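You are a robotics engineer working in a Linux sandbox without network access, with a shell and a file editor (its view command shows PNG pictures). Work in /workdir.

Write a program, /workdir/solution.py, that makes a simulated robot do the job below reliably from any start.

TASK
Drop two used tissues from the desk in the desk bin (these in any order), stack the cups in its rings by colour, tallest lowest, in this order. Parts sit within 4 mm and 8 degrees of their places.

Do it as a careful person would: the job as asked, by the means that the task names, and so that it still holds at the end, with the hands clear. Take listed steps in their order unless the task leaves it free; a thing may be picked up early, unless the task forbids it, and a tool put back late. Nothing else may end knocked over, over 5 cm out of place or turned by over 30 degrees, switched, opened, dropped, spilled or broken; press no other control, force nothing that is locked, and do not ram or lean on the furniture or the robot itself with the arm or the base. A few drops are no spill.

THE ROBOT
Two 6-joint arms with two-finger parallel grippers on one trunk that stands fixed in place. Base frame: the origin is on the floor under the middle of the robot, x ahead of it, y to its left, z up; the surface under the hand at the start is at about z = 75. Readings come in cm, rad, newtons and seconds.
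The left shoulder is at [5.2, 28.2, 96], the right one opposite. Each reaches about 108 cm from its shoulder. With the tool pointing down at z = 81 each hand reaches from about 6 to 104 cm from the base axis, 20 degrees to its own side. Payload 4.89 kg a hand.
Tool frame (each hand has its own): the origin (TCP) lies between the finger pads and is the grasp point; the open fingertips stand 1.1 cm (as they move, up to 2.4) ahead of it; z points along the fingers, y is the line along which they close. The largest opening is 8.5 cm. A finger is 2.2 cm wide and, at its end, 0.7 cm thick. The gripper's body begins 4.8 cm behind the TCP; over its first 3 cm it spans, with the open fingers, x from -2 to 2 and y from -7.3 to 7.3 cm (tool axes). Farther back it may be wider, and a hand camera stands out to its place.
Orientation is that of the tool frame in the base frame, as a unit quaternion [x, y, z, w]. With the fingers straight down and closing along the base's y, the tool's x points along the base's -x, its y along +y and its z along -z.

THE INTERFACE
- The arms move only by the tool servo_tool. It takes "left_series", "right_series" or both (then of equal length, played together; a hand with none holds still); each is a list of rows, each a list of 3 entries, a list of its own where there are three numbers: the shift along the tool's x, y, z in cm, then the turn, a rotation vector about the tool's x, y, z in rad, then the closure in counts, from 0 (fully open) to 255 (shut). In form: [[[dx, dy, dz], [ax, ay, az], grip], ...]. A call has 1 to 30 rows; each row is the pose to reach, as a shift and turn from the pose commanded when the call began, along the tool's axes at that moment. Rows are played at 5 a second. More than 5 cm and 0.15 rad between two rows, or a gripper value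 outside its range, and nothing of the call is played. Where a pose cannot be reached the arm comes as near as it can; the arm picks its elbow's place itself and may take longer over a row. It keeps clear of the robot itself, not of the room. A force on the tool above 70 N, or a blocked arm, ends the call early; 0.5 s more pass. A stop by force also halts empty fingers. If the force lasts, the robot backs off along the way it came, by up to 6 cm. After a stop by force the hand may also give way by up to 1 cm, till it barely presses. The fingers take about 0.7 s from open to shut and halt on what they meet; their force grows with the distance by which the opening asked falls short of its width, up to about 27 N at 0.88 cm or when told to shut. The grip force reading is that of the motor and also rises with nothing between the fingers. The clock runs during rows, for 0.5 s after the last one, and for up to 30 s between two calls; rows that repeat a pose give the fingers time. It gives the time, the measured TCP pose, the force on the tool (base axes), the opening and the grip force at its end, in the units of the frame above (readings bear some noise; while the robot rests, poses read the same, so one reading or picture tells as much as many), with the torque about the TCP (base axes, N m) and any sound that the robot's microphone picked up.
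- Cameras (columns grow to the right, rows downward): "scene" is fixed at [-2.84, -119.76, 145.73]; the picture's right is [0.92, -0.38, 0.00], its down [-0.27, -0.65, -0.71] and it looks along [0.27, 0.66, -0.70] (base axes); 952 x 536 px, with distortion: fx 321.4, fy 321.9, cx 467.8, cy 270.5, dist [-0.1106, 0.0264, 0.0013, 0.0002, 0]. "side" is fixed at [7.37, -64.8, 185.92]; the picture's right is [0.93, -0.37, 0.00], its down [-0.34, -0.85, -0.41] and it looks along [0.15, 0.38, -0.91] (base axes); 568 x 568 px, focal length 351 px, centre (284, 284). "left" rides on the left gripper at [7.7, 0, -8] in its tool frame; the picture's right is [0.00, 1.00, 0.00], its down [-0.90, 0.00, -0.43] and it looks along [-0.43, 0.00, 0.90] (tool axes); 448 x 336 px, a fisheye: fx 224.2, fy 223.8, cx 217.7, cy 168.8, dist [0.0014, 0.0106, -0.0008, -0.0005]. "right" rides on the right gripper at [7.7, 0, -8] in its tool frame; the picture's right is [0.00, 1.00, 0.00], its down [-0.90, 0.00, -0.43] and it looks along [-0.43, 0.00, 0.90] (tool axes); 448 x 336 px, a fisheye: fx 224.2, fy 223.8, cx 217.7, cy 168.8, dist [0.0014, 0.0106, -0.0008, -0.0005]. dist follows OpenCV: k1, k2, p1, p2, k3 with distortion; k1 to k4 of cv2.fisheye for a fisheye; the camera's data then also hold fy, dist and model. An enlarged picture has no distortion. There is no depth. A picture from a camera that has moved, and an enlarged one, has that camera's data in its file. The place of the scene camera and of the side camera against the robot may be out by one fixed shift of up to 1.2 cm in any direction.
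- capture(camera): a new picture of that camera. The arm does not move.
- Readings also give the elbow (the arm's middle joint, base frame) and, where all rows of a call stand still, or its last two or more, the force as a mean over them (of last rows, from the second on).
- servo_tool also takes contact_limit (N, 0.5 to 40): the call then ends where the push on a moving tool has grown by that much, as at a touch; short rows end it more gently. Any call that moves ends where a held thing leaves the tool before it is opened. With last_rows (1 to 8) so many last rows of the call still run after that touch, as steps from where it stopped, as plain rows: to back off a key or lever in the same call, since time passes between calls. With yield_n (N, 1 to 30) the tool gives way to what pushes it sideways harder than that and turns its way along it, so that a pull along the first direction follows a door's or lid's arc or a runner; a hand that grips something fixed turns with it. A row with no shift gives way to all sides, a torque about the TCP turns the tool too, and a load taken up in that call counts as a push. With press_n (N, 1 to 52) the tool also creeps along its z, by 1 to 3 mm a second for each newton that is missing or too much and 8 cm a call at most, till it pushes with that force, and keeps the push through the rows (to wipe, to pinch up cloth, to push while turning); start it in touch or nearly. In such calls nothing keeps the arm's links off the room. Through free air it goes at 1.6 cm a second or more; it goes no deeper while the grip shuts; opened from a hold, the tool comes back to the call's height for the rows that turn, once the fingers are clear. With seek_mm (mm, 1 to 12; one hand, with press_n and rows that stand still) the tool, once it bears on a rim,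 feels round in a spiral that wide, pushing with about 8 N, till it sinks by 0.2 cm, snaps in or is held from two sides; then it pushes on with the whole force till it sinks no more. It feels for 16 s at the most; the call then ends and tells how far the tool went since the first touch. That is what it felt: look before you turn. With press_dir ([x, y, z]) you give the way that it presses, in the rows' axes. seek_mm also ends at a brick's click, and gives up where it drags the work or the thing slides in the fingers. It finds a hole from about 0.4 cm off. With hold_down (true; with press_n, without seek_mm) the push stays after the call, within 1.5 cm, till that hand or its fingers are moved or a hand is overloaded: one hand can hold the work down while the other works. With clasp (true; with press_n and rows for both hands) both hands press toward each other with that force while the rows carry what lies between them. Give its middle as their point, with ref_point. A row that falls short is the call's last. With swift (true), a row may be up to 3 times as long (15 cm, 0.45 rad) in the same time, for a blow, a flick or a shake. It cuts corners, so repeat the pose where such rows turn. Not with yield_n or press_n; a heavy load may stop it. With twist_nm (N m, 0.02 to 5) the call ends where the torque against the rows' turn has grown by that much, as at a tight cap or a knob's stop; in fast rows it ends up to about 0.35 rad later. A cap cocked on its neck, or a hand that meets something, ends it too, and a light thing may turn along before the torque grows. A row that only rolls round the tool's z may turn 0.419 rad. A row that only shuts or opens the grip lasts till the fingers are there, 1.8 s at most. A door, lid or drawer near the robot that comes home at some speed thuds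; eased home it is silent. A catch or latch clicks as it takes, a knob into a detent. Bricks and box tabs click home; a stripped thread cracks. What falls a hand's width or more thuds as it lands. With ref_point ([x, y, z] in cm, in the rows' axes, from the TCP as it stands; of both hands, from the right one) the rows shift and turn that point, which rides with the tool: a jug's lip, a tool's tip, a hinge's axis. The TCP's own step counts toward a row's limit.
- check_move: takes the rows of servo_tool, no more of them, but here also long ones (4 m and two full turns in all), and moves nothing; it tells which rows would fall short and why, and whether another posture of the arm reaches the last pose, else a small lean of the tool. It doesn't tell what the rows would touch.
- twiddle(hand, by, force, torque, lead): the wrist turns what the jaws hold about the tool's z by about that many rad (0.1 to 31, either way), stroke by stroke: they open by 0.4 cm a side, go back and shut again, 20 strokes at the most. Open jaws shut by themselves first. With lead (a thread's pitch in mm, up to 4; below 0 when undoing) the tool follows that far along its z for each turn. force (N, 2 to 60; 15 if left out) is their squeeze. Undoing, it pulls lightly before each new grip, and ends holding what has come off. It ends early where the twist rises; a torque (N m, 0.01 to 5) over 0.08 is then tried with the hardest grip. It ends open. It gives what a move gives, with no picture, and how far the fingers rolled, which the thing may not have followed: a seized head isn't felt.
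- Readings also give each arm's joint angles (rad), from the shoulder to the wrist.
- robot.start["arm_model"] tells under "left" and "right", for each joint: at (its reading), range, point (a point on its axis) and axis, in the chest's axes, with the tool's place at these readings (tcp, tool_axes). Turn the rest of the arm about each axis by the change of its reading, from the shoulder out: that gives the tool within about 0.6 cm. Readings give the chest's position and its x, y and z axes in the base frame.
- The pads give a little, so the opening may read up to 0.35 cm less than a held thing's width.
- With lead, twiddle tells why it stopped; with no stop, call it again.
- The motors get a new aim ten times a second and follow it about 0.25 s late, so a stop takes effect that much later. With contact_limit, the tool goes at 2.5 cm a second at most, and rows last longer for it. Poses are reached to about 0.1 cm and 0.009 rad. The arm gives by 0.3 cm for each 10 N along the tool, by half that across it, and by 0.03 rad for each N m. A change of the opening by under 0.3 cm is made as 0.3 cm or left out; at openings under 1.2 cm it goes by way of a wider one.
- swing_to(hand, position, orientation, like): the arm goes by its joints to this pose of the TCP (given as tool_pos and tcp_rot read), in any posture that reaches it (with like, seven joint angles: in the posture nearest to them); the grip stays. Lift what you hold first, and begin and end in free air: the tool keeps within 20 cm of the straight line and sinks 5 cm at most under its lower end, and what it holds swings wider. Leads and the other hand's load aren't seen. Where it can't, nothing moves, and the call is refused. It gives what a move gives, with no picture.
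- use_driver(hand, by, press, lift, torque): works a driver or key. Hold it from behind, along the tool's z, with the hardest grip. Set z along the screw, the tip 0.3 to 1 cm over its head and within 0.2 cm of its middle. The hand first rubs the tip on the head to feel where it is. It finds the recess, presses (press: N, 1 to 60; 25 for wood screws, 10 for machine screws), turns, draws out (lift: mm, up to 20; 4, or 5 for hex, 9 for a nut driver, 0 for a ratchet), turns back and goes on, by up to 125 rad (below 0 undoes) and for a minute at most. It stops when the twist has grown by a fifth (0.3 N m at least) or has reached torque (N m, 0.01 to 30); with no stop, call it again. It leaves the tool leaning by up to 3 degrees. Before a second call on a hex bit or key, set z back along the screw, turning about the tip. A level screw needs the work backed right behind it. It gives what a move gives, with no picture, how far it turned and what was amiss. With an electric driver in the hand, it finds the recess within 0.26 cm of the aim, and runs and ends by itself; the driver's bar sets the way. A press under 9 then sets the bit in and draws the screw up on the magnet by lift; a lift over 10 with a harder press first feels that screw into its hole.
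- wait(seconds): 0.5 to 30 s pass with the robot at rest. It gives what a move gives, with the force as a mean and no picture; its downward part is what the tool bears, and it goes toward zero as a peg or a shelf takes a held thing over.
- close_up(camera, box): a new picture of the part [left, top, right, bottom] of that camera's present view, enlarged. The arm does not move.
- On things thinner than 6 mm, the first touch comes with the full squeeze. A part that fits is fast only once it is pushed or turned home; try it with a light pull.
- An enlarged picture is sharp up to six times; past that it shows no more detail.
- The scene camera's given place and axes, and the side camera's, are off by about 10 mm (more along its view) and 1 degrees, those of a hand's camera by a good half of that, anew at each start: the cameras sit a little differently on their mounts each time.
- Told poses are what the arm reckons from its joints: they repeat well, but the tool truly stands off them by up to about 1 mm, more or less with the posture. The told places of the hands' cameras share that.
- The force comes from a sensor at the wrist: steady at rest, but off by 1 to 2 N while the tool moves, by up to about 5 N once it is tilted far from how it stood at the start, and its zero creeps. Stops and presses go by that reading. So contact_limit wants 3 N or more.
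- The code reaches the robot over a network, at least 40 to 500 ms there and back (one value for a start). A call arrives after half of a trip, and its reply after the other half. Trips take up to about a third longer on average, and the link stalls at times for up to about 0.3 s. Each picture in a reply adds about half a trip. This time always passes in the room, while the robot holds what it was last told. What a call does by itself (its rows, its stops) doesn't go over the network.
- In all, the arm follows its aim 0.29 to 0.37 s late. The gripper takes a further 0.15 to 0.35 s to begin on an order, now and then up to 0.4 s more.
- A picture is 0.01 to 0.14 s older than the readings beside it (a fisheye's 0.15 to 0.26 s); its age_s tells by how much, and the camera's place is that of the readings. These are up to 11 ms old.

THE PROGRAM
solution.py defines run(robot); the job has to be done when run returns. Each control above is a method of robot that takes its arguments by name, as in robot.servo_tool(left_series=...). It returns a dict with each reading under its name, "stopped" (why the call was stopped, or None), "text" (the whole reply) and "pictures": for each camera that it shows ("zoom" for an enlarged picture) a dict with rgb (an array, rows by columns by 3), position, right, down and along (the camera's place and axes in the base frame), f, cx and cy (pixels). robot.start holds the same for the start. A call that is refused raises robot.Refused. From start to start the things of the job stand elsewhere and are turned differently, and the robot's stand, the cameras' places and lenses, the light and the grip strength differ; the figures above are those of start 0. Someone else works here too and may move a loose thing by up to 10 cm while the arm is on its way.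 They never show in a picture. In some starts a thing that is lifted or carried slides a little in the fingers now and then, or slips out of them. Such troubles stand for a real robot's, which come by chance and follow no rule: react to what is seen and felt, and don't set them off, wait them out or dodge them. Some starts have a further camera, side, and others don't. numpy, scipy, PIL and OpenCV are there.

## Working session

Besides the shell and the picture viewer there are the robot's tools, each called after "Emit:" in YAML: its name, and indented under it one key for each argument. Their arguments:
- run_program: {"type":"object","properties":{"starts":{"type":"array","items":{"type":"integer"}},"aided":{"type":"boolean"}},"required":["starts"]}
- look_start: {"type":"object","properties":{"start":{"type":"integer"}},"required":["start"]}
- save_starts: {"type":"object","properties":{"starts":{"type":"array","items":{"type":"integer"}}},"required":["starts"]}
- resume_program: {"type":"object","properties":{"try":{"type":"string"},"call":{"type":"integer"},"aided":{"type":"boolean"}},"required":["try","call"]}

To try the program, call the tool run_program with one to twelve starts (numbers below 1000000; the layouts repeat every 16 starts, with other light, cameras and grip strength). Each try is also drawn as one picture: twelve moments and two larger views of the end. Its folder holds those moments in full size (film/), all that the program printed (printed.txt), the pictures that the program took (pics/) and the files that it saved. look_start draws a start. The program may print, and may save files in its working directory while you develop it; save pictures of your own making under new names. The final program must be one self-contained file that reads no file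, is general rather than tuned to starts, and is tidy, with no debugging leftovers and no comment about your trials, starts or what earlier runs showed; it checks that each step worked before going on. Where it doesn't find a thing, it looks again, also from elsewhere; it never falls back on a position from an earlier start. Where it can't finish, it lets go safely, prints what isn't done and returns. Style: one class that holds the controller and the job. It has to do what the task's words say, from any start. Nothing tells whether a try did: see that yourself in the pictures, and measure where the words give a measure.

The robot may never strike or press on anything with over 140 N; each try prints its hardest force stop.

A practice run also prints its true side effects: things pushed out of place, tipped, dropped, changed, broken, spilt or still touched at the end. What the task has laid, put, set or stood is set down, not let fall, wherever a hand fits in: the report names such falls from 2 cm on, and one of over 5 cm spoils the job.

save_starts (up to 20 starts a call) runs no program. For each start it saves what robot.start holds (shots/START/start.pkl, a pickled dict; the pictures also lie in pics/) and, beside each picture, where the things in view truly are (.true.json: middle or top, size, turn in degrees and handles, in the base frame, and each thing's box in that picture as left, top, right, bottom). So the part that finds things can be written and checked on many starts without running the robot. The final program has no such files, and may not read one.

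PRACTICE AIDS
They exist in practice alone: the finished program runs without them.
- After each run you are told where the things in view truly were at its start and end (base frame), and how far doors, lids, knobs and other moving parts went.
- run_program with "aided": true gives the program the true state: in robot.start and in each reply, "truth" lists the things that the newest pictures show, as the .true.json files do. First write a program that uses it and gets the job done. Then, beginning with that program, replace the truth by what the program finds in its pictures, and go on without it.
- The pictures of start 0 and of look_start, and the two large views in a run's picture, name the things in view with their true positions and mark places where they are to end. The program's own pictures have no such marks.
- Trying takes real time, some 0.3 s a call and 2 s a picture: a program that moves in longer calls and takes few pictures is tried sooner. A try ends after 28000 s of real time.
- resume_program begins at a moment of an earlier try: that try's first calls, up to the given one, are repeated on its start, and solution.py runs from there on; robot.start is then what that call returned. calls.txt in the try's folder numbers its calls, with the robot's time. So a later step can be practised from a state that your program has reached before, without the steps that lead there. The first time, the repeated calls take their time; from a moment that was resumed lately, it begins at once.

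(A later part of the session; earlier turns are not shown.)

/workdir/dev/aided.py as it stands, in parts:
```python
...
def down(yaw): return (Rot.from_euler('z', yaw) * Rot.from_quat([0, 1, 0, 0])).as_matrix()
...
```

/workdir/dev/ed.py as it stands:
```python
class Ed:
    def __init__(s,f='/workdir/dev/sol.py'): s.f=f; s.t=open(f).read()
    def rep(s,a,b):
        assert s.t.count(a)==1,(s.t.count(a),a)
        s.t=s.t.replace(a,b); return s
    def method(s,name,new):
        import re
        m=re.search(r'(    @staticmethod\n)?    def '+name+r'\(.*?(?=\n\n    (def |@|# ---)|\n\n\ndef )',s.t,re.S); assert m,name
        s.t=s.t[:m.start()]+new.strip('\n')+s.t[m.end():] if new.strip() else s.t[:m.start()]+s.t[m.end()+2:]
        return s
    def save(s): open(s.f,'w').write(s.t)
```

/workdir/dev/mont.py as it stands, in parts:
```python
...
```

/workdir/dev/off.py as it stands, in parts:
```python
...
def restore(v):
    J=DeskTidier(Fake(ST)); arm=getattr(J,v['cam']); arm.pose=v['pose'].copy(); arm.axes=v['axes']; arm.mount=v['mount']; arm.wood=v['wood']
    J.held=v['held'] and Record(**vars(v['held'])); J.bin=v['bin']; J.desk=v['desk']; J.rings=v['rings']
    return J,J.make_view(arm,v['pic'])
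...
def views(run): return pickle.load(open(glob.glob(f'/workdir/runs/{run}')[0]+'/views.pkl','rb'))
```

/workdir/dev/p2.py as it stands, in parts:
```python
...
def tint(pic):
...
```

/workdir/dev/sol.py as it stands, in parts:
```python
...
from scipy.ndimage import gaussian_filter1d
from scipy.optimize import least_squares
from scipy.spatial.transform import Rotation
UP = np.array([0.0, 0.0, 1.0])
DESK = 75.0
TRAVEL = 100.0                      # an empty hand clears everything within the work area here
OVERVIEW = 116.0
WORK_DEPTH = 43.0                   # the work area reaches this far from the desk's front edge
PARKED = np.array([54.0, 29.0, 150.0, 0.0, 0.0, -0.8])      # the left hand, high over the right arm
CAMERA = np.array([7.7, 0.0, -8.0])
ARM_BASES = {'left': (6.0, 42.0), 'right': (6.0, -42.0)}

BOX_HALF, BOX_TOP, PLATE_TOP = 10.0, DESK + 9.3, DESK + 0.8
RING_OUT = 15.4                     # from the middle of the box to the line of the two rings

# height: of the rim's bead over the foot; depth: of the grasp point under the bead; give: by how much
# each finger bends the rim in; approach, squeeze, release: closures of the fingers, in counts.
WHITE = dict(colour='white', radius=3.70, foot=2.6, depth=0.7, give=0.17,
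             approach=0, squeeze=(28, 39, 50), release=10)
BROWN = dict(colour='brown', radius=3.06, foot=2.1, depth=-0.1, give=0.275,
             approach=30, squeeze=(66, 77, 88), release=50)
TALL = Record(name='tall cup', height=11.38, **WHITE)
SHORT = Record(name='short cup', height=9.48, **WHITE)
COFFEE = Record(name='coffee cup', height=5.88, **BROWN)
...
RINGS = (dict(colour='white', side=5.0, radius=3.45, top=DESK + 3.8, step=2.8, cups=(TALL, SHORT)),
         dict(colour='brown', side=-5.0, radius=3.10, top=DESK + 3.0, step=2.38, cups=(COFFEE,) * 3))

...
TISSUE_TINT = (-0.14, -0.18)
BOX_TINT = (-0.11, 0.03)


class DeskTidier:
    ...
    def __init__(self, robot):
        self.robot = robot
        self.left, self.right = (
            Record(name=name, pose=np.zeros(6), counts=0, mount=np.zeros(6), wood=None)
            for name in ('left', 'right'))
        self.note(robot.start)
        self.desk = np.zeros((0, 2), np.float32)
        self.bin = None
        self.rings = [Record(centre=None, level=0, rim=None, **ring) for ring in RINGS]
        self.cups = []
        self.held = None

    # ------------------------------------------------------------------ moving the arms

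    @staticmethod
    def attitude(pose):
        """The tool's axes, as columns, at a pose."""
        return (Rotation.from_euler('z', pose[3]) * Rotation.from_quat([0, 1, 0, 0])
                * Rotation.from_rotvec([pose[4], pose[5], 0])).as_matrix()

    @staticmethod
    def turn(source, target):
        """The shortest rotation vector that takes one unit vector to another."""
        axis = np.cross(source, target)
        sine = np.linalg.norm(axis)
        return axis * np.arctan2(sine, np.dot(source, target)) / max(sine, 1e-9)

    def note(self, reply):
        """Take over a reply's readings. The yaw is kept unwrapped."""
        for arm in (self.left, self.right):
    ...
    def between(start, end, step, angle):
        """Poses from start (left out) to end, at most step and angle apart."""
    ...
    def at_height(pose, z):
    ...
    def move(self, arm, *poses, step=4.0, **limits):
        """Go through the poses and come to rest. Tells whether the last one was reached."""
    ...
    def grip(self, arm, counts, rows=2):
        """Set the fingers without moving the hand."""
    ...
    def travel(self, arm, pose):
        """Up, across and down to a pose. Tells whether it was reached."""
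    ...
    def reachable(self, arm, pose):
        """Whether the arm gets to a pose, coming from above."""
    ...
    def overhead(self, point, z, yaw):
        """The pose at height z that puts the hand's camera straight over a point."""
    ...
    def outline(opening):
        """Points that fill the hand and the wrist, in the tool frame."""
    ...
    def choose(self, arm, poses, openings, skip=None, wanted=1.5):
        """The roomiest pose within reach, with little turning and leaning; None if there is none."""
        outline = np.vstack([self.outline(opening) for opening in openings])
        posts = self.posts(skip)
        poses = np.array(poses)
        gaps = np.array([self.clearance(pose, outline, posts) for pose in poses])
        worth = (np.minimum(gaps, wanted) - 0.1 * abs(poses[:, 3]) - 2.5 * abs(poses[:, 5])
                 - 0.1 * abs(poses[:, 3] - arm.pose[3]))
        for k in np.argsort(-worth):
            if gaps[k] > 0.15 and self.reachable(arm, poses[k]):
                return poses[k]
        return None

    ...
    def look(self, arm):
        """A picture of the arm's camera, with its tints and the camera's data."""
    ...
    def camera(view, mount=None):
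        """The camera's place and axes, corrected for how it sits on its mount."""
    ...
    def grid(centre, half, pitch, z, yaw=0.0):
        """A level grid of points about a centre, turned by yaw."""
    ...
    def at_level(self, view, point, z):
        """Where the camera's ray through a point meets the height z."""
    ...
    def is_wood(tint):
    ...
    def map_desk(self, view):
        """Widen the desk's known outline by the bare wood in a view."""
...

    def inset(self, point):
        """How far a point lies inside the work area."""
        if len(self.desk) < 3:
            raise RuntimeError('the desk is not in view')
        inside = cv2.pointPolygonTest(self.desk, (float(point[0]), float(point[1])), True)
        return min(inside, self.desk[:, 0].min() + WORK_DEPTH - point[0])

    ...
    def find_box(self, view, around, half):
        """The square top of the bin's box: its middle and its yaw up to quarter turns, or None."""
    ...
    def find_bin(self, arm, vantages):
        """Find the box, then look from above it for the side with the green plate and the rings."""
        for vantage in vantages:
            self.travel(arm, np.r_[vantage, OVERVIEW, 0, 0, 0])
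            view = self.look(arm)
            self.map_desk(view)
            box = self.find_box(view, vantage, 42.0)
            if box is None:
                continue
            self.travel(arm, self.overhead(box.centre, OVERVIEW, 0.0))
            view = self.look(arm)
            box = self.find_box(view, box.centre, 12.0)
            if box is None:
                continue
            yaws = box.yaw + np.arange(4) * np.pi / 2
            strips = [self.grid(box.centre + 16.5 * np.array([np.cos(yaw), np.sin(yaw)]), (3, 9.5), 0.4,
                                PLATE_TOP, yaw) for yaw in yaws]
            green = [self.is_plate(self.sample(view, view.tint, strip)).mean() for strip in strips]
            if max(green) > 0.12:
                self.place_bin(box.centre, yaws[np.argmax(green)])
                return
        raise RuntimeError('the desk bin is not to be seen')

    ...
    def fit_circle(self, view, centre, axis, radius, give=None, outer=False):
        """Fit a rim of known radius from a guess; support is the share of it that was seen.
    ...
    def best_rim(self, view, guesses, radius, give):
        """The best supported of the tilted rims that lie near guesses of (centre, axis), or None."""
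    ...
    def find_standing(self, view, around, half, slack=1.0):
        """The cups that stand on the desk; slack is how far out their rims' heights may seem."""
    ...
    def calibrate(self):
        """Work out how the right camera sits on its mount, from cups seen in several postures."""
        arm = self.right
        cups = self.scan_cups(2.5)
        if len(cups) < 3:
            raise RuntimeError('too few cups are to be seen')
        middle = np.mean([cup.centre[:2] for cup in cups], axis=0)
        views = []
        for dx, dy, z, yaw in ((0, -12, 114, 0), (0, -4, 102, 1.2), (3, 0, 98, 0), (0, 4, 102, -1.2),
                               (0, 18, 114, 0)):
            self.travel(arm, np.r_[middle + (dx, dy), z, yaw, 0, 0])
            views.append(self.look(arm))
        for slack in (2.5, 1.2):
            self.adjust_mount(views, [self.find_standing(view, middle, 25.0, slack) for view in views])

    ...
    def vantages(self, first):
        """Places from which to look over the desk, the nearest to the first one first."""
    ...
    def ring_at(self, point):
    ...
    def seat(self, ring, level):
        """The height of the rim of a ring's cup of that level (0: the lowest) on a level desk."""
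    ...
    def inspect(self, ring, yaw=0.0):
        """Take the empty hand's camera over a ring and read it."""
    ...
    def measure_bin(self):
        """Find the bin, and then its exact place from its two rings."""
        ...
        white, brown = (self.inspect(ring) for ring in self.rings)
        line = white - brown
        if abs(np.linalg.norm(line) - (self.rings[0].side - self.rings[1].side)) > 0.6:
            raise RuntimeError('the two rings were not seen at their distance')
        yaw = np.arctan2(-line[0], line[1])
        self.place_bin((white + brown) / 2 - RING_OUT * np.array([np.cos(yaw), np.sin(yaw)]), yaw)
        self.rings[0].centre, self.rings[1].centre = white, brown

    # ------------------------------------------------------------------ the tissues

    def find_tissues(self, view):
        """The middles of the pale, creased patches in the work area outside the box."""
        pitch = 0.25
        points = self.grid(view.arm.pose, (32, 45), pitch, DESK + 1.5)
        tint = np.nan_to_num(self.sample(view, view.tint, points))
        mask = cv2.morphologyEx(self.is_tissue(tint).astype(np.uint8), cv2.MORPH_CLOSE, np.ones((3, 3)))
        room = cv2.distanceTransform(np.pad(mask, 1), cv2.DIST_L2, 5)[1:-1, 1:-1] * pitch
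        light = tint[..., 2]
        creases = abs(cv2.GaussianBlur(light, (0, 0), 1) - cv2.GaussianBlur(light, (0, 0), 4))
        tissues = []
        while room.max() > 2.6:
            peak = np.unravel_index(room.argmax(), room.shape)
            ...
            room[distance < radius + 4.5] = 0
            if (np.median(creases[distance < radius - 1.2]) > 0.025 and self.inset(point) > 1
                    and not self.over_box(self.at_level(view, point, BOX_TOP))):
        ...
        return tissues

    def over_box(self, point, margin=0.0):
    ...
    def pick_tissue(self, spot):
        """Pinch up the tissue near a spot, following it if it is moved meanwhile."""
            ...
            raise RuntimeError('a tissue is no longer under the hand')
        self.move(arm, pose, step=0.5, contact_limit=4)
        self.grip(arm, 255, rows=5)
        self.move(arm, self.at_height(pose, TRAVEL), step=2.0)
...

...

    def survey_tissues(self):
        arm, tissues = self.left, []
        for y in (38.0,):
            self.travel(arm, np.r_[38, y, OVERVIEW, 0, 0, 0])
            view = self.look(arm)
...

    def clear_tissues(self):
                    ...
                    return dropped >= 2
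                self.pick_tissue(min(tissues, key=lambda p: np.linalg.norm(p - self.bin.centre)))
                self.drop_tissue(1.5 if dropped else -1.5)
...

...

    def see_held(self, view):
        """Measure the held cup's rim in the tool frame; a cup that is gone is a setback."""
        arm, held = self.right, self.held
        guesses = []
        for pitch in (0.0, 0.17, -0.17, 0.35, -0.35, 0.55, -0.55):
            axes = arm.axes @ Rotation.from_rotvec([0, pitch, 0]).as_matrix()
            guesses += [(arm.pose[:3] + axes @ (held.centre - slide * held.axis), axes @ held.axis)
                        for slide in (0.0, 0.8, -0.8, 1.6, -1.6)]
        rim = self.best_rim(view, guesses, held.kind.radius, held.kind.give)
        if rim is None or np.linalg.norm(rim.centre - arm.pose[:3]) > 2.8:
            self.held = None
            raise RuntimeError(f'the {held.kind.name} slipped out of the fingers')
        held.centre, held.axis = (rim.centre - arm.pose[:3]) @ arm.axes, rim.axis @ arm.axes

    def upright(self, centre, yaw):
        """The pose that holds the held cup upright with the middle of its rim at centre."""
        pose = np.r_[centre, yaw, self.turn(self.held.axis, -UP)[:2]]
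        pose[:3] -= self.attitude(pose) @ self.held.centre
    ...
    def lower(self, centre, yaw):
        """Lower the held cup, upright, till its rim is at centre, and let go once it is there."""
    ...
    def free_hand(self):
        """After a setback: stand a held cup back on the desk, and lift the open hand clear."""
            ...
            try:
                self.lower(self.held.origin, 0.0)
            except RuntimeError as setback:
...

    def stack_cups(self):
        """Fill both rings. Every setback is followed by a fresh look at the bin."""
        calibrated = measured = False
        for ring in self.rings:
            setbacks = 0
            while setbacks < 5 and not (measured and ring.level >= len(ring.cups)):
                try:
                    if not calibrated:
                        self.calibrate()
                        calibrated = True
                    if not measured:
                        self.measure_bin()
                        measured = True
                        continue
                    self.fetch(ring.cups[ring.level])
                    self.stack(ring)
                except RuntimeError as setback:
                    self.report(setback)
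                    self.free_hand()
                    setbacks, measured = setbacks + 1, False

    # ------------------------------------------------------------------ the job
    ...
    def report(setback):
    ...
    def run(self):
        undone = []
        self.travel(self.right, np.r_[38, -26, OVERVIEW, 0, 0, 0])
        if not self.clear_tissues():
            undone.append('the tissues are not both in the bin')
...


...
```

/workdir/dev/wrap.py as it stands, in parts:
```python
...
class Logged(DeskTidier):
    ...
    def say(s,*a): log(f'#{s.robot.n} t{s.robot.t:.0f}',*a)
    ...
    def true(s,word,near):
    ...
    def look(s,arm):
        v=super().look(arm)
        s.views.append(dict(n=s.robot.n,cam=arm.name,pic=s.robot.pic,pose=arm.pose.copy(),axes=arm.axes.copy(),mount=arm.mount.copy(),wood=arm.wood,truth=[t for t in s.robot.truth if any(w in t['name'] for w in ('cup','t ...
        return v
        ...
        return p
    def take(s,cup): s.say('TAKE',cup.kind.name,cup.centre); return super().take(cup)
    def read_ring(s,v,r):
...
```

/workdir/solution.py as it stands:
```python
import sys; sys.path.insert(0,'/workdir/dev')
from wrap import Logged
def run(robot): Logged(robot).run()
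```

View /workdir/v/m.png

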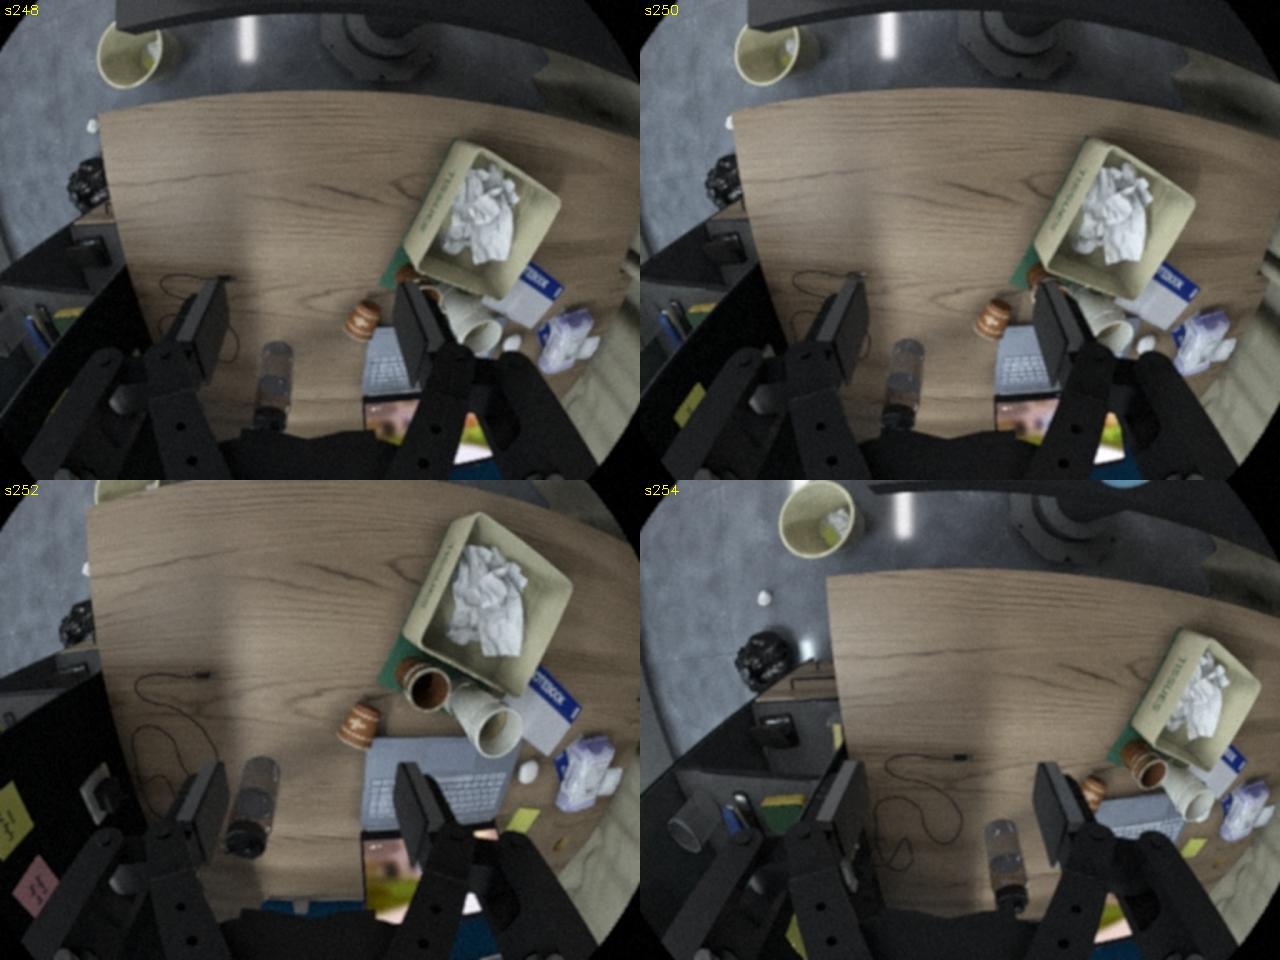

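```bash
cd /workdir/dev && cp sol.py sol_012.py && cat > e2.py <<'E'
from ed import Ed
e=Ed()
e.rep("from scipy.optimize import least_squares","from scipy.optimize import least_squares, minimize")
e.rep('''# height: of the rim's bead over the foot; depth: of the grasp point under the bead; give: by how much
# each finger bends the rim in; approach, squeeze, release: closures of the fingers, in counts.
WHITE = dict(colour='white', radius=3.70, foot=2.6, depth=0.7, give=0.17,
             approach=0, squeeze=(28, 39, 50), release=10)
BROWN = dict(colour='brown', radius=3.06, foot=2.1, depth=-0.1, give=0.275,
             approach=30, squeeze=(66, 77, 88), release=50)
''','''# radius, foot: of the rim's bead and of the base; height: of the bead over the base; depth: of the
# grasp point under the bead; approach, squeeze, release: closures of the fingers, in counts.
WHITE = dict(colour='white', radius=3.70, foot=2.65, depth=0.7, approach=0, squeeze=(28, 39, 50), release=10)
BROWN = dict(colour='brown', radius=3.06, foot=2.3, depth=-0.1, approach=30, squeeze=(66, 77, 88), release=50)
''')
e.rep("step=2.38","step=2.33")
e.rep('''BOX_TINT = (-0.11, 0.03)
''','''BOX_TINT = (-0.11, 0.03)
WHITE_TINT = (-0.17, -0.14)
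''')
e.rep('''        self.cups = []
        self.held = None
''','''        self.cups = []
        self.held = None
        self.spare = None
''')
e.method('sample','''
    def project(self, view, points):
        """The pixels at which points in the room show."""
        place, axes = self.camera(view)
        local = (points - place) @ axes
        radial = np.hypot(local[..., 0], local[..., 1]) + 1e-9
        angle = np.arctan2(radial, local[..., 2])
        scale = angle * np.polyval([*view.lens[::-1], 1], angle ** 2) / radial
        return (view.middle + view.focal * local[..., :2] * scale[..., None]).astype(np.float32)

    def sample(self, view, image, points):
        """An image's values where a grid of points in the room shows; NaN outside the picture."""
        return cv2.remap(image, self.project(view, points), None, cv2.INTER_CUBIC, borderValue=(np.nan,) * 4)
''')
e.rep('''    @staticmethod
    def is_box(tint):''','''    @staticmethod
    def is_cup(tint, kind):
        if kind.colour == 'brown':
            return (tint[..., 0] > 0.1) & (tint[..., 2] > 2.7)
        return (abs(tint[..., :2] - WHITE_TINT) < (0.1, 0.12)).all(axis=-1) & (tint[..., 2] > 3.7)

    @staticmethod
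    def is_box(tint):''')
e.rep('''        light = tint[..., 2]
        creases = abs(cv2.GaussianBlur(light, (0, 0), 1) - cv2.GaussianBlur(light, (0, 0), 4))
''','''        inner = (room > 0.7) + 1e-6
        fine, coarse = (cv2.GaussianBlur(tint[..., 2] * inner, (0, 0), sigma)
                        / cv2.GaussianBlur(inner, (0, 0), sigma) for sigma in (1, 4))
''')
e.rep("np.median(creases[distance < radius - 1.2]) > 0.025","np.median(abs(fine - coarse)[distance < radius - 0.7]) > 0.022")
e.rep("self.pick_tissue(min(tissues, key=lambda p: np.linalg.norm(p - self.bin.centre)))","self.pick_tissue(tissues[0])")
e.rep('"""The middles of the pale, creased patches in the work area outside the box."""','"""The middles of the pale, creased patches in the work area outside the box, the widest first."""')
e.rep('''        cups = self.scan_cups(2.5)
        if len(cups) < 3:''','''        cups = self.scan_cups(self.overview(arm, CUP_VANTAGE), 2.5)
        if len(cups) < 3:''')
e.rep("WORK_DEPTH = 43.0 ","TISSUE_VANTAGE, CUP_VANTAGE = (38.0, 38.0), (38.0, -26.0)\nWORK_DEPTH = 43.0 ")
e.rep('''            self.travel(arm, np.r_[vantage, OVERVIEW, 0, 0, 0])
            view = self.look(arm)
            self.map_desk(view)
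            box = self.find_box(view, vantage, 42.0)
''','''            box = self.find_box(self.overview(arm, vantage), vantage, 42.0)
''')
e.rep('''    def inset(self, point):''','''    def overview(self, arm, vantage):
        """A view of the desk from high over a place."""
        self.travel(arm, np.r_[vantage, OVERVIEW, 0, 0, 0])
        view = self.look(arm)
        self.map_desk(view)
        return view

    def inset(self, point):''')
e.method('scan_cups','''
    def scan_cups(self, view, slack=1.0):
        """The cups in an overview that stand on the desk outside the rings."""
        cups = self.find_standing(view, view.arm.pose[:2] + (5, 0), (30.0, 36.0), slack)
        return [cup for cup in cups if self.inset(cup.centre) > -8 and not self.ring_at(cup.centre)]
''')
e.method('survey_tissues','''
    def survey_tissues(self):
        return self.find_tissues(self.overview(self.left, TISSUE_VANTAGE))
''')
e.rep('''    # ------------------------------------------------------------------ the tissues
''','''    # ------------------------------------------------------------------ cups that have fallen over

    def silhouette(self, view, cup, margin=0.0):
        """The mask of a cup in a view, grown by a margin."""
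        kind, spokes = cup.kind, self.spokes(cup.axis, 20)
        points = np.vstack([cup.centre + margin * cup.axis + spokes * (kind.radius + margin),
                            cup.centre - (kind.height + margin) * cup.axis + spokes * (kind.foot + margin)])
        hull = cv2.convexHull(np.round(self.project(view, points) * 16).astype(np.int32))
        return cv2.fillConvexPoly(np.zeros(view.rgb.shape[:2], np.uint8), hull, 1, cv2.LINE_8, 4)

    def stray_colour(self, view, kind):
        """Where a view has the colour of a kind of cup, but for the rings and the cups that are known."""
        image = cv2.morphologyEx(self.is_cup(view.tint, kind).astype(np.float32), cv2.MORPH_CLOSE,
                                 np.ones((5, 5)))
        stacks = [Record(centre=np.r_[ring.centre, top], axis=UP,
                         kind=Record(radius=ring.radius, foot=ring.radius, height=top - PLATE_TOP))
                  for ring in self.rings for top in [ring.rim.centre[2] if ring.rim else ring.top]]
        for cup in self.cups + stacks:
            image[self.silhouette(view, cup, 0.3) > 0] = 0
        return image

    def fit_lying(self, sights, kind, middle, headings):
        """Fit a lying cup's outline to (view, colour image) pairs; from two on, its height and slope too."""
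        def unpack(x):
            lift, slope = x[3:] if len(sights) > 1 else (0, 0)
            heading, slope = x[2] / 5, np.arctan2(kind.radius + 0.1 - kind.foot, kind.height) + slope / 5
            axis = np.r_[np.cos(slope) * np.array([np.cos(heading), np.sin(heading)]), np.sin(slope)]
            z = DESK + (kind.radius + kind.foot) / 2 + lift
            return Record(kind=kind, axis=axis, centre=np.r_[x[:2], z] + axis * kind.height / 2, middle=x[:2],
                          heading=heading)

        def cost(x):
            cup, contrast = unpack(x), 0.0
            for view, image in sights:
                inner = self.silhouette(view, cup)
                contrast += cv2.mean(image, inner)[0] - cv2.mean(image, self.silhouette(view, cup, 1.0) - inner)[0]
            return 0.01 * abs(x[3:]).sum() - contrast / len(sights)

        fits = []
        for heading in headings:
            x = np.r_[middle, 5 * heading, np.zeros(2 if len(sights) > 1 else 0)]
            for size in (1.5, 0.5):
                simplex = x + np.vstack([0 * x, size * np.eye(len(x))])
                x = minimize(cost, x, method='Nelder-Mead',
                             options=dict(initial_simplex=simplex, xatol=size / 10, fatol=0.01)).x
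            fits.append(Record(support=-cost(x), **vars(unpack(x))))
        return max(fits, key=lambda fit: fit.support)

    def spot_lying(self, view, kind):
        """The likeliest lying cup of a kind in an overview, or None."""
        image = self.stray_colour(view, kind)
        points = self.grid(view.arm.pose, (30, 34), 0.5, DESK + 3)
        flat = np.nan_to_num(self.sample(view, image, points))
        blob = cv2.GaussianBlur(flat, (0, 0), 3.5) - cv2.GaussianBlur(flat, (0, 0), 10)
        peaks = (blob == cv2.dilate(blob, np.ones((15, 15)))) & (blob > 0.25)
        spots = [point for point in points[peaks][np.argsort(-blob[peaks])] if self.inset(point) > -10
                 and (kind is COFFEE or not self.over_box(self.at_level(view, point, BOX_TOP)))]
        cups = [self.fit_lying([(view, image)], kind, spot[:2], np.arange(4) * np.pi / 2) for spot in spots[:4]]
        return max((cup for cup in cups if cup.support > 0.5), key=lambda cup: cup.support, default=None)

    def examine_lying(self, cup):
        """Measure a lying cup from two places close above it; None if it is no such cup."""
        sights = []
        for back in (12.0, 0.0):
            self.travel(self.right, self.overhead(cup.middle - (back, 0), TRAVEL + 2, 0.0))
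            view = self.look(self.right)
            sights.append((view, self.stray_colour(view, cup.kind)))
        cup = self.fit_lying(sights, cup.kind, cup.middle, cup.heading + np.arange(4) * np.pi / 2)
        return cup if cup.support > 0.55 else None

    def bare_spot(self, view):
        """The roomiest patch of bare desk that the right hand reaches with ease."""
        points = self.grid((50, -25), (10, 25), 0.5, DESK)
        wood = self.is_wood(self.sample(view, view.tint, points)).astype(np.uint8)
        posts = self.posts()
        return max(points[cv2.erode(cv2.medianBlur(wood, 3), np.ones((13, 13))) > 0][::3, :2], default=None,
                   key=lambda p: min((np.hypot(*(p - posts[:, :2]).T) - posts[:, 2]).min(), self.inset(p) + 2))

    # ------------------------------------------------------------------ the tissues
''')
e.rep('''            if gaps[k] > 0.15 and self.reachable(arm, poses[k]):
''','''            wrist = poses[k, :3] - 22 * self.attitude(poses[k])[:, 2]
            if (gaps[k] > 0.15 and (abs(poses[k, 5]) < 0.4 or self.inset(wrist) > -2)
                    and self.reachable(arm, poses[k])):
''')
e.method('see_held','''
    def see_held(self, view):
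        """Measure the held cup's rim in the tool frame; a cup that is gone is a setback."""
        arm, held = self.right, self.held
        guesses = []
        for pitch in (0.0, 0.17, -0.17, 0.35, -0.35, 0.55, -0.55):
            axes = arm.axes @ Rotation.from_rotvec([0, pitch, 0]).as_matrix()
            guesses += [(arm.pose[:3] + axes @ (held.centre - slide * held.axis), axes @ held.axis)
                        for slide in (0.0, 0.8, -0.8, 1.6, -1.6)]
        rim = self.best_rim(view, guesses, held.kind.radius, held.give)
        if rim is None or np.linalg.norm(rim.centre - arm.pose[:3]) > 2.8:
            self.held = None
            raise RuntimeError(f'the {held.kind.name} slipped out of the fingers')
        shift, tip = (rim.centre - arm.pose[:3]) @ arm.axes - held.centre, rim.axis @ arm.axes - held.axis
        trust = 1.0 if np.linalg.norm(shift - held.kind.height * tip) > 0.35 else 0.5
        held.centre, held.axis = held.centre + trust * shift, held.axis + trust * tip
''')
e.method('carry','''
    def carry(self, goal, skip=None):
        """Take the held cup to a pose or above it, just clear of what stands on the way."""
        arm, posts = self.right, self.posts(skip)
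        for _ in range(4):
            hang = self.held.kind.height + max(self.held.centre[2], 0) + 2.0
            path = np.array([arm.pose] + self.between(arm.pose, goal, 1.0, 0.08))
            gaps = np.hypot(path[:, :1] - posts[:, 0], path[:, 1:2] - posts[:, 1]) - posts[:, 2]
            least = np.maximum(np.where(gaps < self.held.kind.radius + 1.2, posts[:, 3], DESK + 0.8).max(1) + hang,
                               np.where(gaps < 12.0, posts[:, 3], DESK).max(1) + 4.0)
            least[-1] = max(least[-1], goal[2])
            steps = np.arange(len(path))
            path[:, 2] = (least - 1.5 * abs(steps[:, None] - steps).clip(1) + 1.5).max(1)
            path = np.vstack([path[:-1:2], path[-1]])
            arrived = self.move(arm, *path, step=3.0)
            view = self.look(arm)
            self.see_held(view)
            if arrived:
                return view
        raise RuntimeError('the right hand does not get to where the cup should go')
''')
e.method('approach','''
    def room_for(self, kind, poses, skip=None):
        """The best of some poses for fingers that open and close round a kind of cup, or None."""
        return self.choose(self.right, poses, (8.5 - kind.approach / 30, 2 * kind.radius - 0.5), skip)

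    def approach(self, cup, pose):
        """Bring the open fingers to a pose round a cup's rim, following the rim on the way down."""
        arm, kind = self.right, cup.kind
        grasp, standing = pose[:3] - cup.centre, cup.axis[2] > 0.999
        self.grip(arm, kind.approach)
        if not self.travel(arm, self.at_height(pose, max(pose[2] + 9, 94.0 if standing else 0))):
            raise RuntimeError(f'the right hand does not get over the {kind.name}')
        for over, shift in ((4.0, 1.4), (0.0, 0.6), (None, 0.6)):
            view = self.look(arm)
            rim = (self.fit_circle(view, cup.centre, UP, kind.radius) if standing else
                   self.best_rim(view, [(cup.centre + off, cup.axis) for off in NUDGES], kind.radius, 0.0))
            if rim is None or rim.support < 0.45 or np.linalg.norm(rim.centre - cup.centre) > shift:
                raise RuntimeError(f'the {kind.name} is no longer where it was')
            cup.centre = rim.centre
            if over is not None:
                pose[:3] = cup.centre + grasp + over * UP
                if not self.move(arm, pose, **(dict(step=1.5) if over else GENTLY)):
                    raise RuntimeError(f'the fingers do not get round the {kind.name}')
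''')
e.rep('''CAMERA = np.array([7.7, 0.0, -8.0])
''','''CAMERA = np.array([7.7, 0.0, -8.0])
GENTLY = dict(step=0.5, contact_limit=4)
NUDGES = np.vstack([np.zeros(3), 0.6 * np.eye(3), -0.6 * np.eye(3)])
''')
e.t=e.t.replace("step=0.5, contact_limit=4)\n        self.grip","**GENTLY)\n        self.grip")
e.method('take','''
    def take(self, cup, spot):
        """Close gently on the cup between the fingers; spot is where it may be stood on the desk.

        How far the fingers bend the rim in is found here, while the cup is still where it was seen.
        """
        arm, kind = self.right, cup.kind
        for counts in kind.squeeze:
            self.grip(arm, counts)
        self.cups = [other for other in self.cups if other is not cup]
        view, misses = self.look(arm), {0.25: 1.0}
        for give in np.arange(0.1, 0.41, 0.02):
            rim = self.fit_circle(view, cup.centre, cup.axis, kind.radius, give)
            if rim:
                foot = rim.centre - cup.centre - kind.height * (rim.axis - cup.axis)
                misses[give] = abs(foot @ np.cross(cup.axis, arm.axes[:, 1]))
        self.held = Record(kind=kind, centre=(cup.centre - arm.pose[:3]) @ arm.axes, axis=cup.axis @ arm.axes,
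                           give=min(misses, key=misses.get), home=np.r_[spot, DESK + kind.height])
        self.see_held(view)
''')
e.method('lower','''
    def aim(self, view, ring):
        """Where a ring, or the top cup in it, shows past the held cup."""
        z, radius = (ring.rim.centre[2], ring.cups[0].radius) if ring.rim else (ring.top, ring.radius)
        edge = self.fit_circle(view, np.r_[ring.centre, z], UP, radius, outer=not ring.rim)
        if edge and edge.support > 0.3 and abs(edge.centre[2] - z) < 1.8:
            spot = self.at_level(view, edge.centre, z)[:2]
            if np.linalg.norm(spot - ring.centre) < 0.8:
                return spot
        raise RuntimeError(f'the {ring.colour} ring is not as it was')

    def set_down(self, centre, ring=None):
        """Stand the held cup with its rim at centre, in a ring or on the desk, and let go once it is there."""
        arm, kind = self.right, self.held.kind
        pose = self.room_for(kind, [self.upright(centre, yaw) for yaw in self.yaws(arm, centre)], ring)
        if pose is None:
            raise RuntimeError(f'there is no room to set the {kind.name} down')
        hover = max(ring.rim.centre[2] if ring.rim else 0, ring.top) + 3.5 if ring else DESK + 2.5
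        for _ in range(3):
            view = self.carry(self.upright(np.r_[centre[:2], hover + kind.height], pose[3]), ring)
            if ring:
                centre[:2] = self.aim(view, ring)
            pose = self.upright(centre, pose[3])
            self.move(arm, self.at_height(pose, arm.pose[2]), step=1.0)
            self.move(arm, pose, **GENTLY)
            self.see_held(self.look(arm))
            miss = arm.pose[:3] + arm.axes @ self.held.centre - centre
            if (np.linalg.norm(miss[:2]) < (0.5 if ring else 1.5) and miss[2] < 1.0
                    and (arm.axes @ self.held.axis)[2] > 0.99):
                return self.let_go(kind)
            self.move(arm, self.at_height(arm.pose, pose[2] + hover + kind.height - centre[2]), step=1.0)
        raise RuntimeError(f'the {kind.name} does not go down into its place')

    def let_go(self, kind):
        arm = self.right
        self.grip(arm, kind.release, rows=4)
        self.held = None
        self.move(arm, self.at_height(arm.pose, arm.pose[2] + 6), step=1.0)
''')
e.method('stack','''
    def stack(self, cup, ring):
        """Take a standing cup and put it in a ring, or in the top cup there."""
        kind, level = cup.kind, ring.level
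        point = cup.centre - kind.depth * UP
        pose = self.room_for(kind, [np.r_[point, yaw, 0, lean] for lean in (0, 0.3, -0.3)
                                    for yaw in self.yaws(self.right, point)], cup)
        if pose is None:
            raise RuntimeError(f'there is no room to take the {kind.name}')
        self.approach(cup, pose)
        self.take(cup, cup.centre[:2])
        self.set_down(np.r_[ring.centre, ring.rim.centre[2] + ring.step if level else self.seat(ring, 0) + 0.1], ring)
        self.inspect(ring, self.right.pose[3])
        if ring.level != level + 1:
            raise RuntimeError(f'the {kind.name} did not stay in its ring')

    def lying_grasps(self, cup, sides, leans):
        """Poses round a lying cup's rim. Side pi has the camera toward the opening, side 0 toward the base."""
        point = cup.centre - 0.4 * cup.axis
        low, high = self.yaws(self.right, point)[[0, -1]]
        yaws = (cup.heading + np.array(sides) - low) % (2 * np.pi) + low
        return [np.r_[point, yaw, 0, lean] for yaw in yaws[yaws < high] for lean in leans]

    def stand_up(self, cup):
        """Take a lying cup with the hand leaning toward its opening, and stand it on the bare desk."""
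        if self.spare is None:
            raise RuntimeError('there is no bare spot on the desk')
        pose = self.room_for(cup.kind, self.lying_grasps(cup, [np.pi], SLANTS), cup)
        if pose is None:
            return self.turn_round(cup)
        self.approach(cup, pose)
        self.take(cup, self.spare)
        self.move(self.right, self.at_height(self.right.pose, TRAVEL - 2), step=1.5)
        self.move(self.right, self.upright(self.right.pose[:3], self.right.pose[3]))
        self.see_held(self.look(self.right))
        self.set_down(self.held.home)

    def turn_round(self, cup):
        """Take a lying cup from above and lay it on the bare desk so that a leaning hand gets at it."""
        arm, kind = self.right, cup.kind
        pose = self.room_for(kind, self.lying_grasps(cup, [0, np.pi], (0, 0.25, -0.25)), cup)
        if pose is None:
            raise RuntimeError(f'there is no room to take the fallen {kind.name}')
        side, slants = pose[3] - cup.heading, []
        for heading in np.arange(0, 2 * np.pi, 0.2):
            axis = np.array([np.cos(heading), np.sin(heading), 0])
            laid = Record(heading=heading, axis=axis,
                          centre=np.r_[self.spare, DESK + kind.radius + 0.4] + axis * kind.height / 2)
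            if self.lying_grasps(laid, [side], [0]):
                slants += self.lying_grasps(laid, [np.pi], SLANTS[-1:])
        slant = self.room_for(kind, slants, cup)
        if slant is None:
            raise RuntimeError(f'there is no room to lay the {kind.name} down')
        low = self.yaws(arm, slant)[0]
        goal = np.r_[slant[:3], (slant[3] - np.pi + side - low) % (2 * np.pi) + low, pose[4:]]
        self.grip(arm, kind.approach)
        if not (self.travel(arm, self.at_height(pose, pose[2] + 6)) and self.move(arm, pose, **GENTLY)):
            raise RuntimeError(f'the fingers do not get round the fallen {kind.name}')
        for counts in kind.squeeze:
            self.grip(arm, counts)
        clear = self.posts(cup)[:, 3].max() + kind.height + 2
        for stop in (self.at_height(pose, clear), self.at_height(goal, clear), self.at_height(goal, goal[2] + 4)):
            self.move(arm, stop, step=2.0) or self.move(arm, stop, step=2.0)
        self.move(arm, goal, **GENTLY)
        self.let_go(kind)
''')
e.rep('''GENTLY = dict(''','''SLANTS = (-0.45, -0.6, -0.75)       # leans of the hand at a lying cup
GENTLY = dict(''')
e.rep('''        outline = np.vstack([self.outline(opening) for opening in openings])
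        posts = self.posts(skip)
        poses = np.array(poses)
''','''        outline = np.vstack([self.outline(opening) for opening in openings])
        posts = self.posts(skip)
        poses = np.reshape(poses, (-1, 6))
''')
e.method('fetch','''
    def missing(self):
        """The kinds of the cups that are neither in a ring nor known on the desk."""
        kinds = [kind for ring in self.rings for kind in ring.cups[ring.level:]]
        for cup in self.cups:
            if cup.kind in kinds:
                kinds.remove(cup.kind)
        return kinds

    def survey_cups(self):
        """Look from one place after another till all cups are accounted for."""
        self.cups, views = [], []
        for vantage in self.vantages(CUP_VANTAGE):
            views.append(self.overview(self.right, vantage))
            self.cups += [cup for cup in self.scan_cups(views[-1])
                          if all(np.linalg.norm((cup.centre - other.centre)[:2]) > 4 for other in self.cups)]
            for kind in self.missing()[:1]:
                cup = self.spot_lying(views[-1], kind)
                cup = cup and self.examine_lying(cup)
                self.cups += [cup] if cup else []
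            if not self.missing():
                break
        self.spare = self.bare_spot(views[0])

    def advance(self, ring):
        """Stand up a fallen cup if there is one, or else stack a ring's next cup."""
        self.survey_cups()
        kind = ring.cups[ring.level]
        cups = [cup for cup in self.cups if cup.kind is kind]
        if not cups:
            raise RuntimeError(f'no {kind.name} is to be seen')
        cup = min(cups, key=lambda cup: (cup.axis[2], np.linalg.norm(cup.centre[:2] - self.bin.centre)))
        if cup.axis[2] < 0.999:
            self.stand_up(cup)
        else:
            self.stack(cup, ring)
''')
e.rep("self.lower(self.held.origin, 0.0)","self.set_down(self.held.home)")
e.method('stack_cups','''
    def stack_cups(self):
        """Fill both rings. Every setback is followed by a fresh look at the bin."""
        calibrated = measured = False
        for ring in self.rings:
            for _ in range(len(ring.cups) + 9):
                try:
                    if not calibrated:
                        self.calibrate()
                        calibrated = True
                    if not measured:
                        self.measure_bin()
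                        measured = True
                    if ring.level >= len(ring.cups):
                        break
                    self.advance(ring)
                except RuntimeError as setback:
                    self.report(setback)
                    self.free_hand()
                    measured = False
''')
e.rep("self.travel(self.right, np.r_[38, -26, OVERVIEW, 0, 0, 0])\n        if not","self.travel(self.right, np.r_[CUP_VANTAGE, OVERVIEW, 0, 0, 0])\n        if not")
e.save()
E
python3 e2.py && python3 -c "import sol" && grep -n "GENTLY" sol.py | head -4 && cat > o14.py <<'E'
from off import *
def fresh(J):
    for r,R in zip(J.rings,RINGS): r.cups=R['cups']
V=views('012_start20')
for v in V:
    if v['n']>186 and v['n']<265 and v['by']==['scan_cups']:
        J,w=restore(v); fresh(J); J.cups=J.scan_cups(w); t0=time.time(); out=[]
        for kind in (COFFEE,TALL):
            c=J.spot_lying(w,kind); out.append(c and f'{c.middle} {np.degrees(c.heading)%360:.0f} {c.support:.2f}')
        print(v['n'],len(J.cups),out,J.bare_spot(w),round(time.time()-t0,1))
E
python3 o14.py
```

```text
25:GENTLY = dict(step=0.5, contact_limit=4)
744:        self.move(arm, pose, **GENTLY)
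764:        self.move(arm, pose, **GENTLY)
855:                if not self.move(arm, pose, **(dict(step=1.5) if over else GENTLY)):
197 1 ['[ 68.96 -16.22] 324 0.82', '[23.48 -4.36] 180 0.53'] [ 56. -28.] 0.7
216 1 ['[ 68.89 -16.14] 330 0.80', '[22.91 -4.37] 192 0.52'] [ 55.  -30.5] 0.6
248 0 ['[ 68.8  -16.05] 333 0.81', '[23.14 -3.69] 187 0.54'] [ 50.  -33.5] 0.6
250 0 ['[ 68.94 -16.07] 336 0.81', '[23.08 -2.62] 191 0.51'] [ 50.  -34.5] 0.6
252 0 ['[ 69.   -16.09] 334 0.84', '[26.62  8.28] 95 0.55'] [ 50. -34.] 0.5
254 0 ['[ 68.66 -16.04] 315 0.66', '[ 68.55 -25.11] 6 0.64'] [ 50. -34.] 0.7
256 0 ['[ 70.06 -16.06] 163 0.76', '[23.26 14.56] 186 0.56'] [ 49.5 -47. ] 0.6
258 0 ['[ 68.93 -16.23] 335 0.85', '[ 26.51 -12.69] 92 0.60'] [ 50. -34.] 0.7
260 0 ['[ 68.98 -15.73] 338 0.84', '[ 23.21 -30.92] 3 0.80'] [ 50.  -39.5] 0.7
262 0 [None, '[68.37 41.96] 31 0.62'] [ 50.  -38.5] 0.5
264 0 [None, '[ 26.69 -13.54] 261 0.69'] [ 50. -34.] 0.6
```

```bash
cd /workdir/dev && python3 - <<'E'
from ed import Ed
e=Ed()
e.rep('''    def inset(self, point):
        """How far a point lies inside the work area."""''','''    def inset(self, point, depth=WORK_DEPTH):
        """How far a point lies inside the part of the desk that reaches that deep from its front edge."""''')
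e.rep("min() + WORK_DEPTH - point[0]","min() + depth - point[0]")
e.rep("if self.inset(point) > -10\n","if self.inset(point, WORK_DEPTH + 12) > 0\n")
e.rep("if self.inset(cup.centre) > -8 and","if self.inset(cup.centre, WORK_DEPTH + 8) > -3 and")
e.save()
w=Ed('/workdir/dev/wrap.py')
w.rep("def take(s,cup): s.say('TAKE',cup.kind.name,cup.centre); return super().take(cup)","""def take(s,cup,spot): s.say('TAKE',cup.kind.name,cup.centre); super().take(cup,spot); s.say('  give',round(s.held.give,2))
    def aim(s,v,r): p=super().aim(v,r); s.say('  aim',p-r.centre); return p
    def spot_lying(s,v,k): c=super().spot_lying(v,k); s.say('  spot',k.name,c and (c.middle,round(c.support,2)),[(t['centre'],t['tilt']) for t in s.robot.truth if 'cup' in t['name'] and t['tilt']>10]); return c
    def examine_lying(s,c):
        c=super().examine_lying(c)
        if c: m=c.centre-c.axis*c.kind.height/2; t=s.true('cup',m); s.say('  lying',m,'head',round(np.degrees(c.heading)%360),'tilt',round(np.degrees(np.arccos(c.axis[2]))),round(c.support,2),*(('err',m-t['centre'],t['tilt']) if t else ()))
        else: s.say('  lying None')
        return c
    def turn_round(s,c): s.say('TURN ROUND',s.spare); return super().turn_round(c)
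    def stand_up(s,c): s.say('STAND UP',s.spare); return super().stand_up(c)""")
w.rep("rings=[Record(**vars(r)) for r in s.rings]))","cups=[Record(**vars(c)) for c in s.cups],rings=[Record(**vars(r)) for r in s.rings]))")
w.t+='''
class Dropper(Logged):
    """practice only: lets cups fall on purpose, to exercise the recovery"""
    tip=True
    def clear_tissues(s): s.rng=np.random.default_rng(int(abs(s.robot.start['left_tool_pos'][0]*100+s.robot.start['right_tool_pos'][1]*1000))); s.done=set(); return True
    def set_down(s,centre,ring=None):
        key=ring and (ring.colour,ring.level)
        if ring and key not in s.done and key!=('brown',2):
            s.done.add(key); arm=s.right; f=s.rng.uniform(0,.7) if s.tip else s.rng.uniform(.5,1.05); kind=s.held.kind
            xy=arm.pose[:2]*(1-f)+ring.centre*f
            if s.tip:
                xy=s.spare*(1-f)+ring.centre*f
                while s.over_box(xy,7) or s.inset(xy)<6: xy=xy*.9+s.spare*.1
                s.move(arm,s.at_height(arm.pose,100.),step=2); s.move(arm,np.r_[xy,100,s.rng.uniform(-2,2),0,.8*s.rng.choice([-1,1])]); s.move(arm,s.at_height(arm.pose,DESK+kind.height+8))
            else: s.carry(np.r_[xy+s.rng.normal(0,.5,2),max(ring.rim.centre[2] if ring.rim else 0,ring.top)*(f>.85)+3.5+kind.height,arm.pose[3:]],ring)
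            s.say('DROP',kind.name,arm.pose[:3]); s.grip(arm,0,rows=5); s.held=None; raise RuntimeError('dropped on purpose')
        return super().set_down(centre,ring)
'''
w.save()
o=Ed('/workdir/dev/off.py')
o.rep("J.rings=v['rings']","J.rings=v['rings']; J.cups=v.get('cups',[])\n    K={k.name:k for k in (TALL,SHORT,COFFEE)}\n    for r,R in zip(J.rings,RINGS): r.cups=R['cups']\n    for c in J.cups+[J.held]*bool(J.held): c.kind=K[c.kind.name]")
o.save()
E
sed -i 's/import Logged/import Logged, Dropper/; s/: Logged(robot)/: Dropper(robot)/' ../solution.py; cat ../solution.py; python3 -c "import wrap"
```

```text
import sys; sys.path.insert(0,'/workdir/dev')
from wrap import Logged, Dropper
def run(robot): Dropper(robot).run()
```

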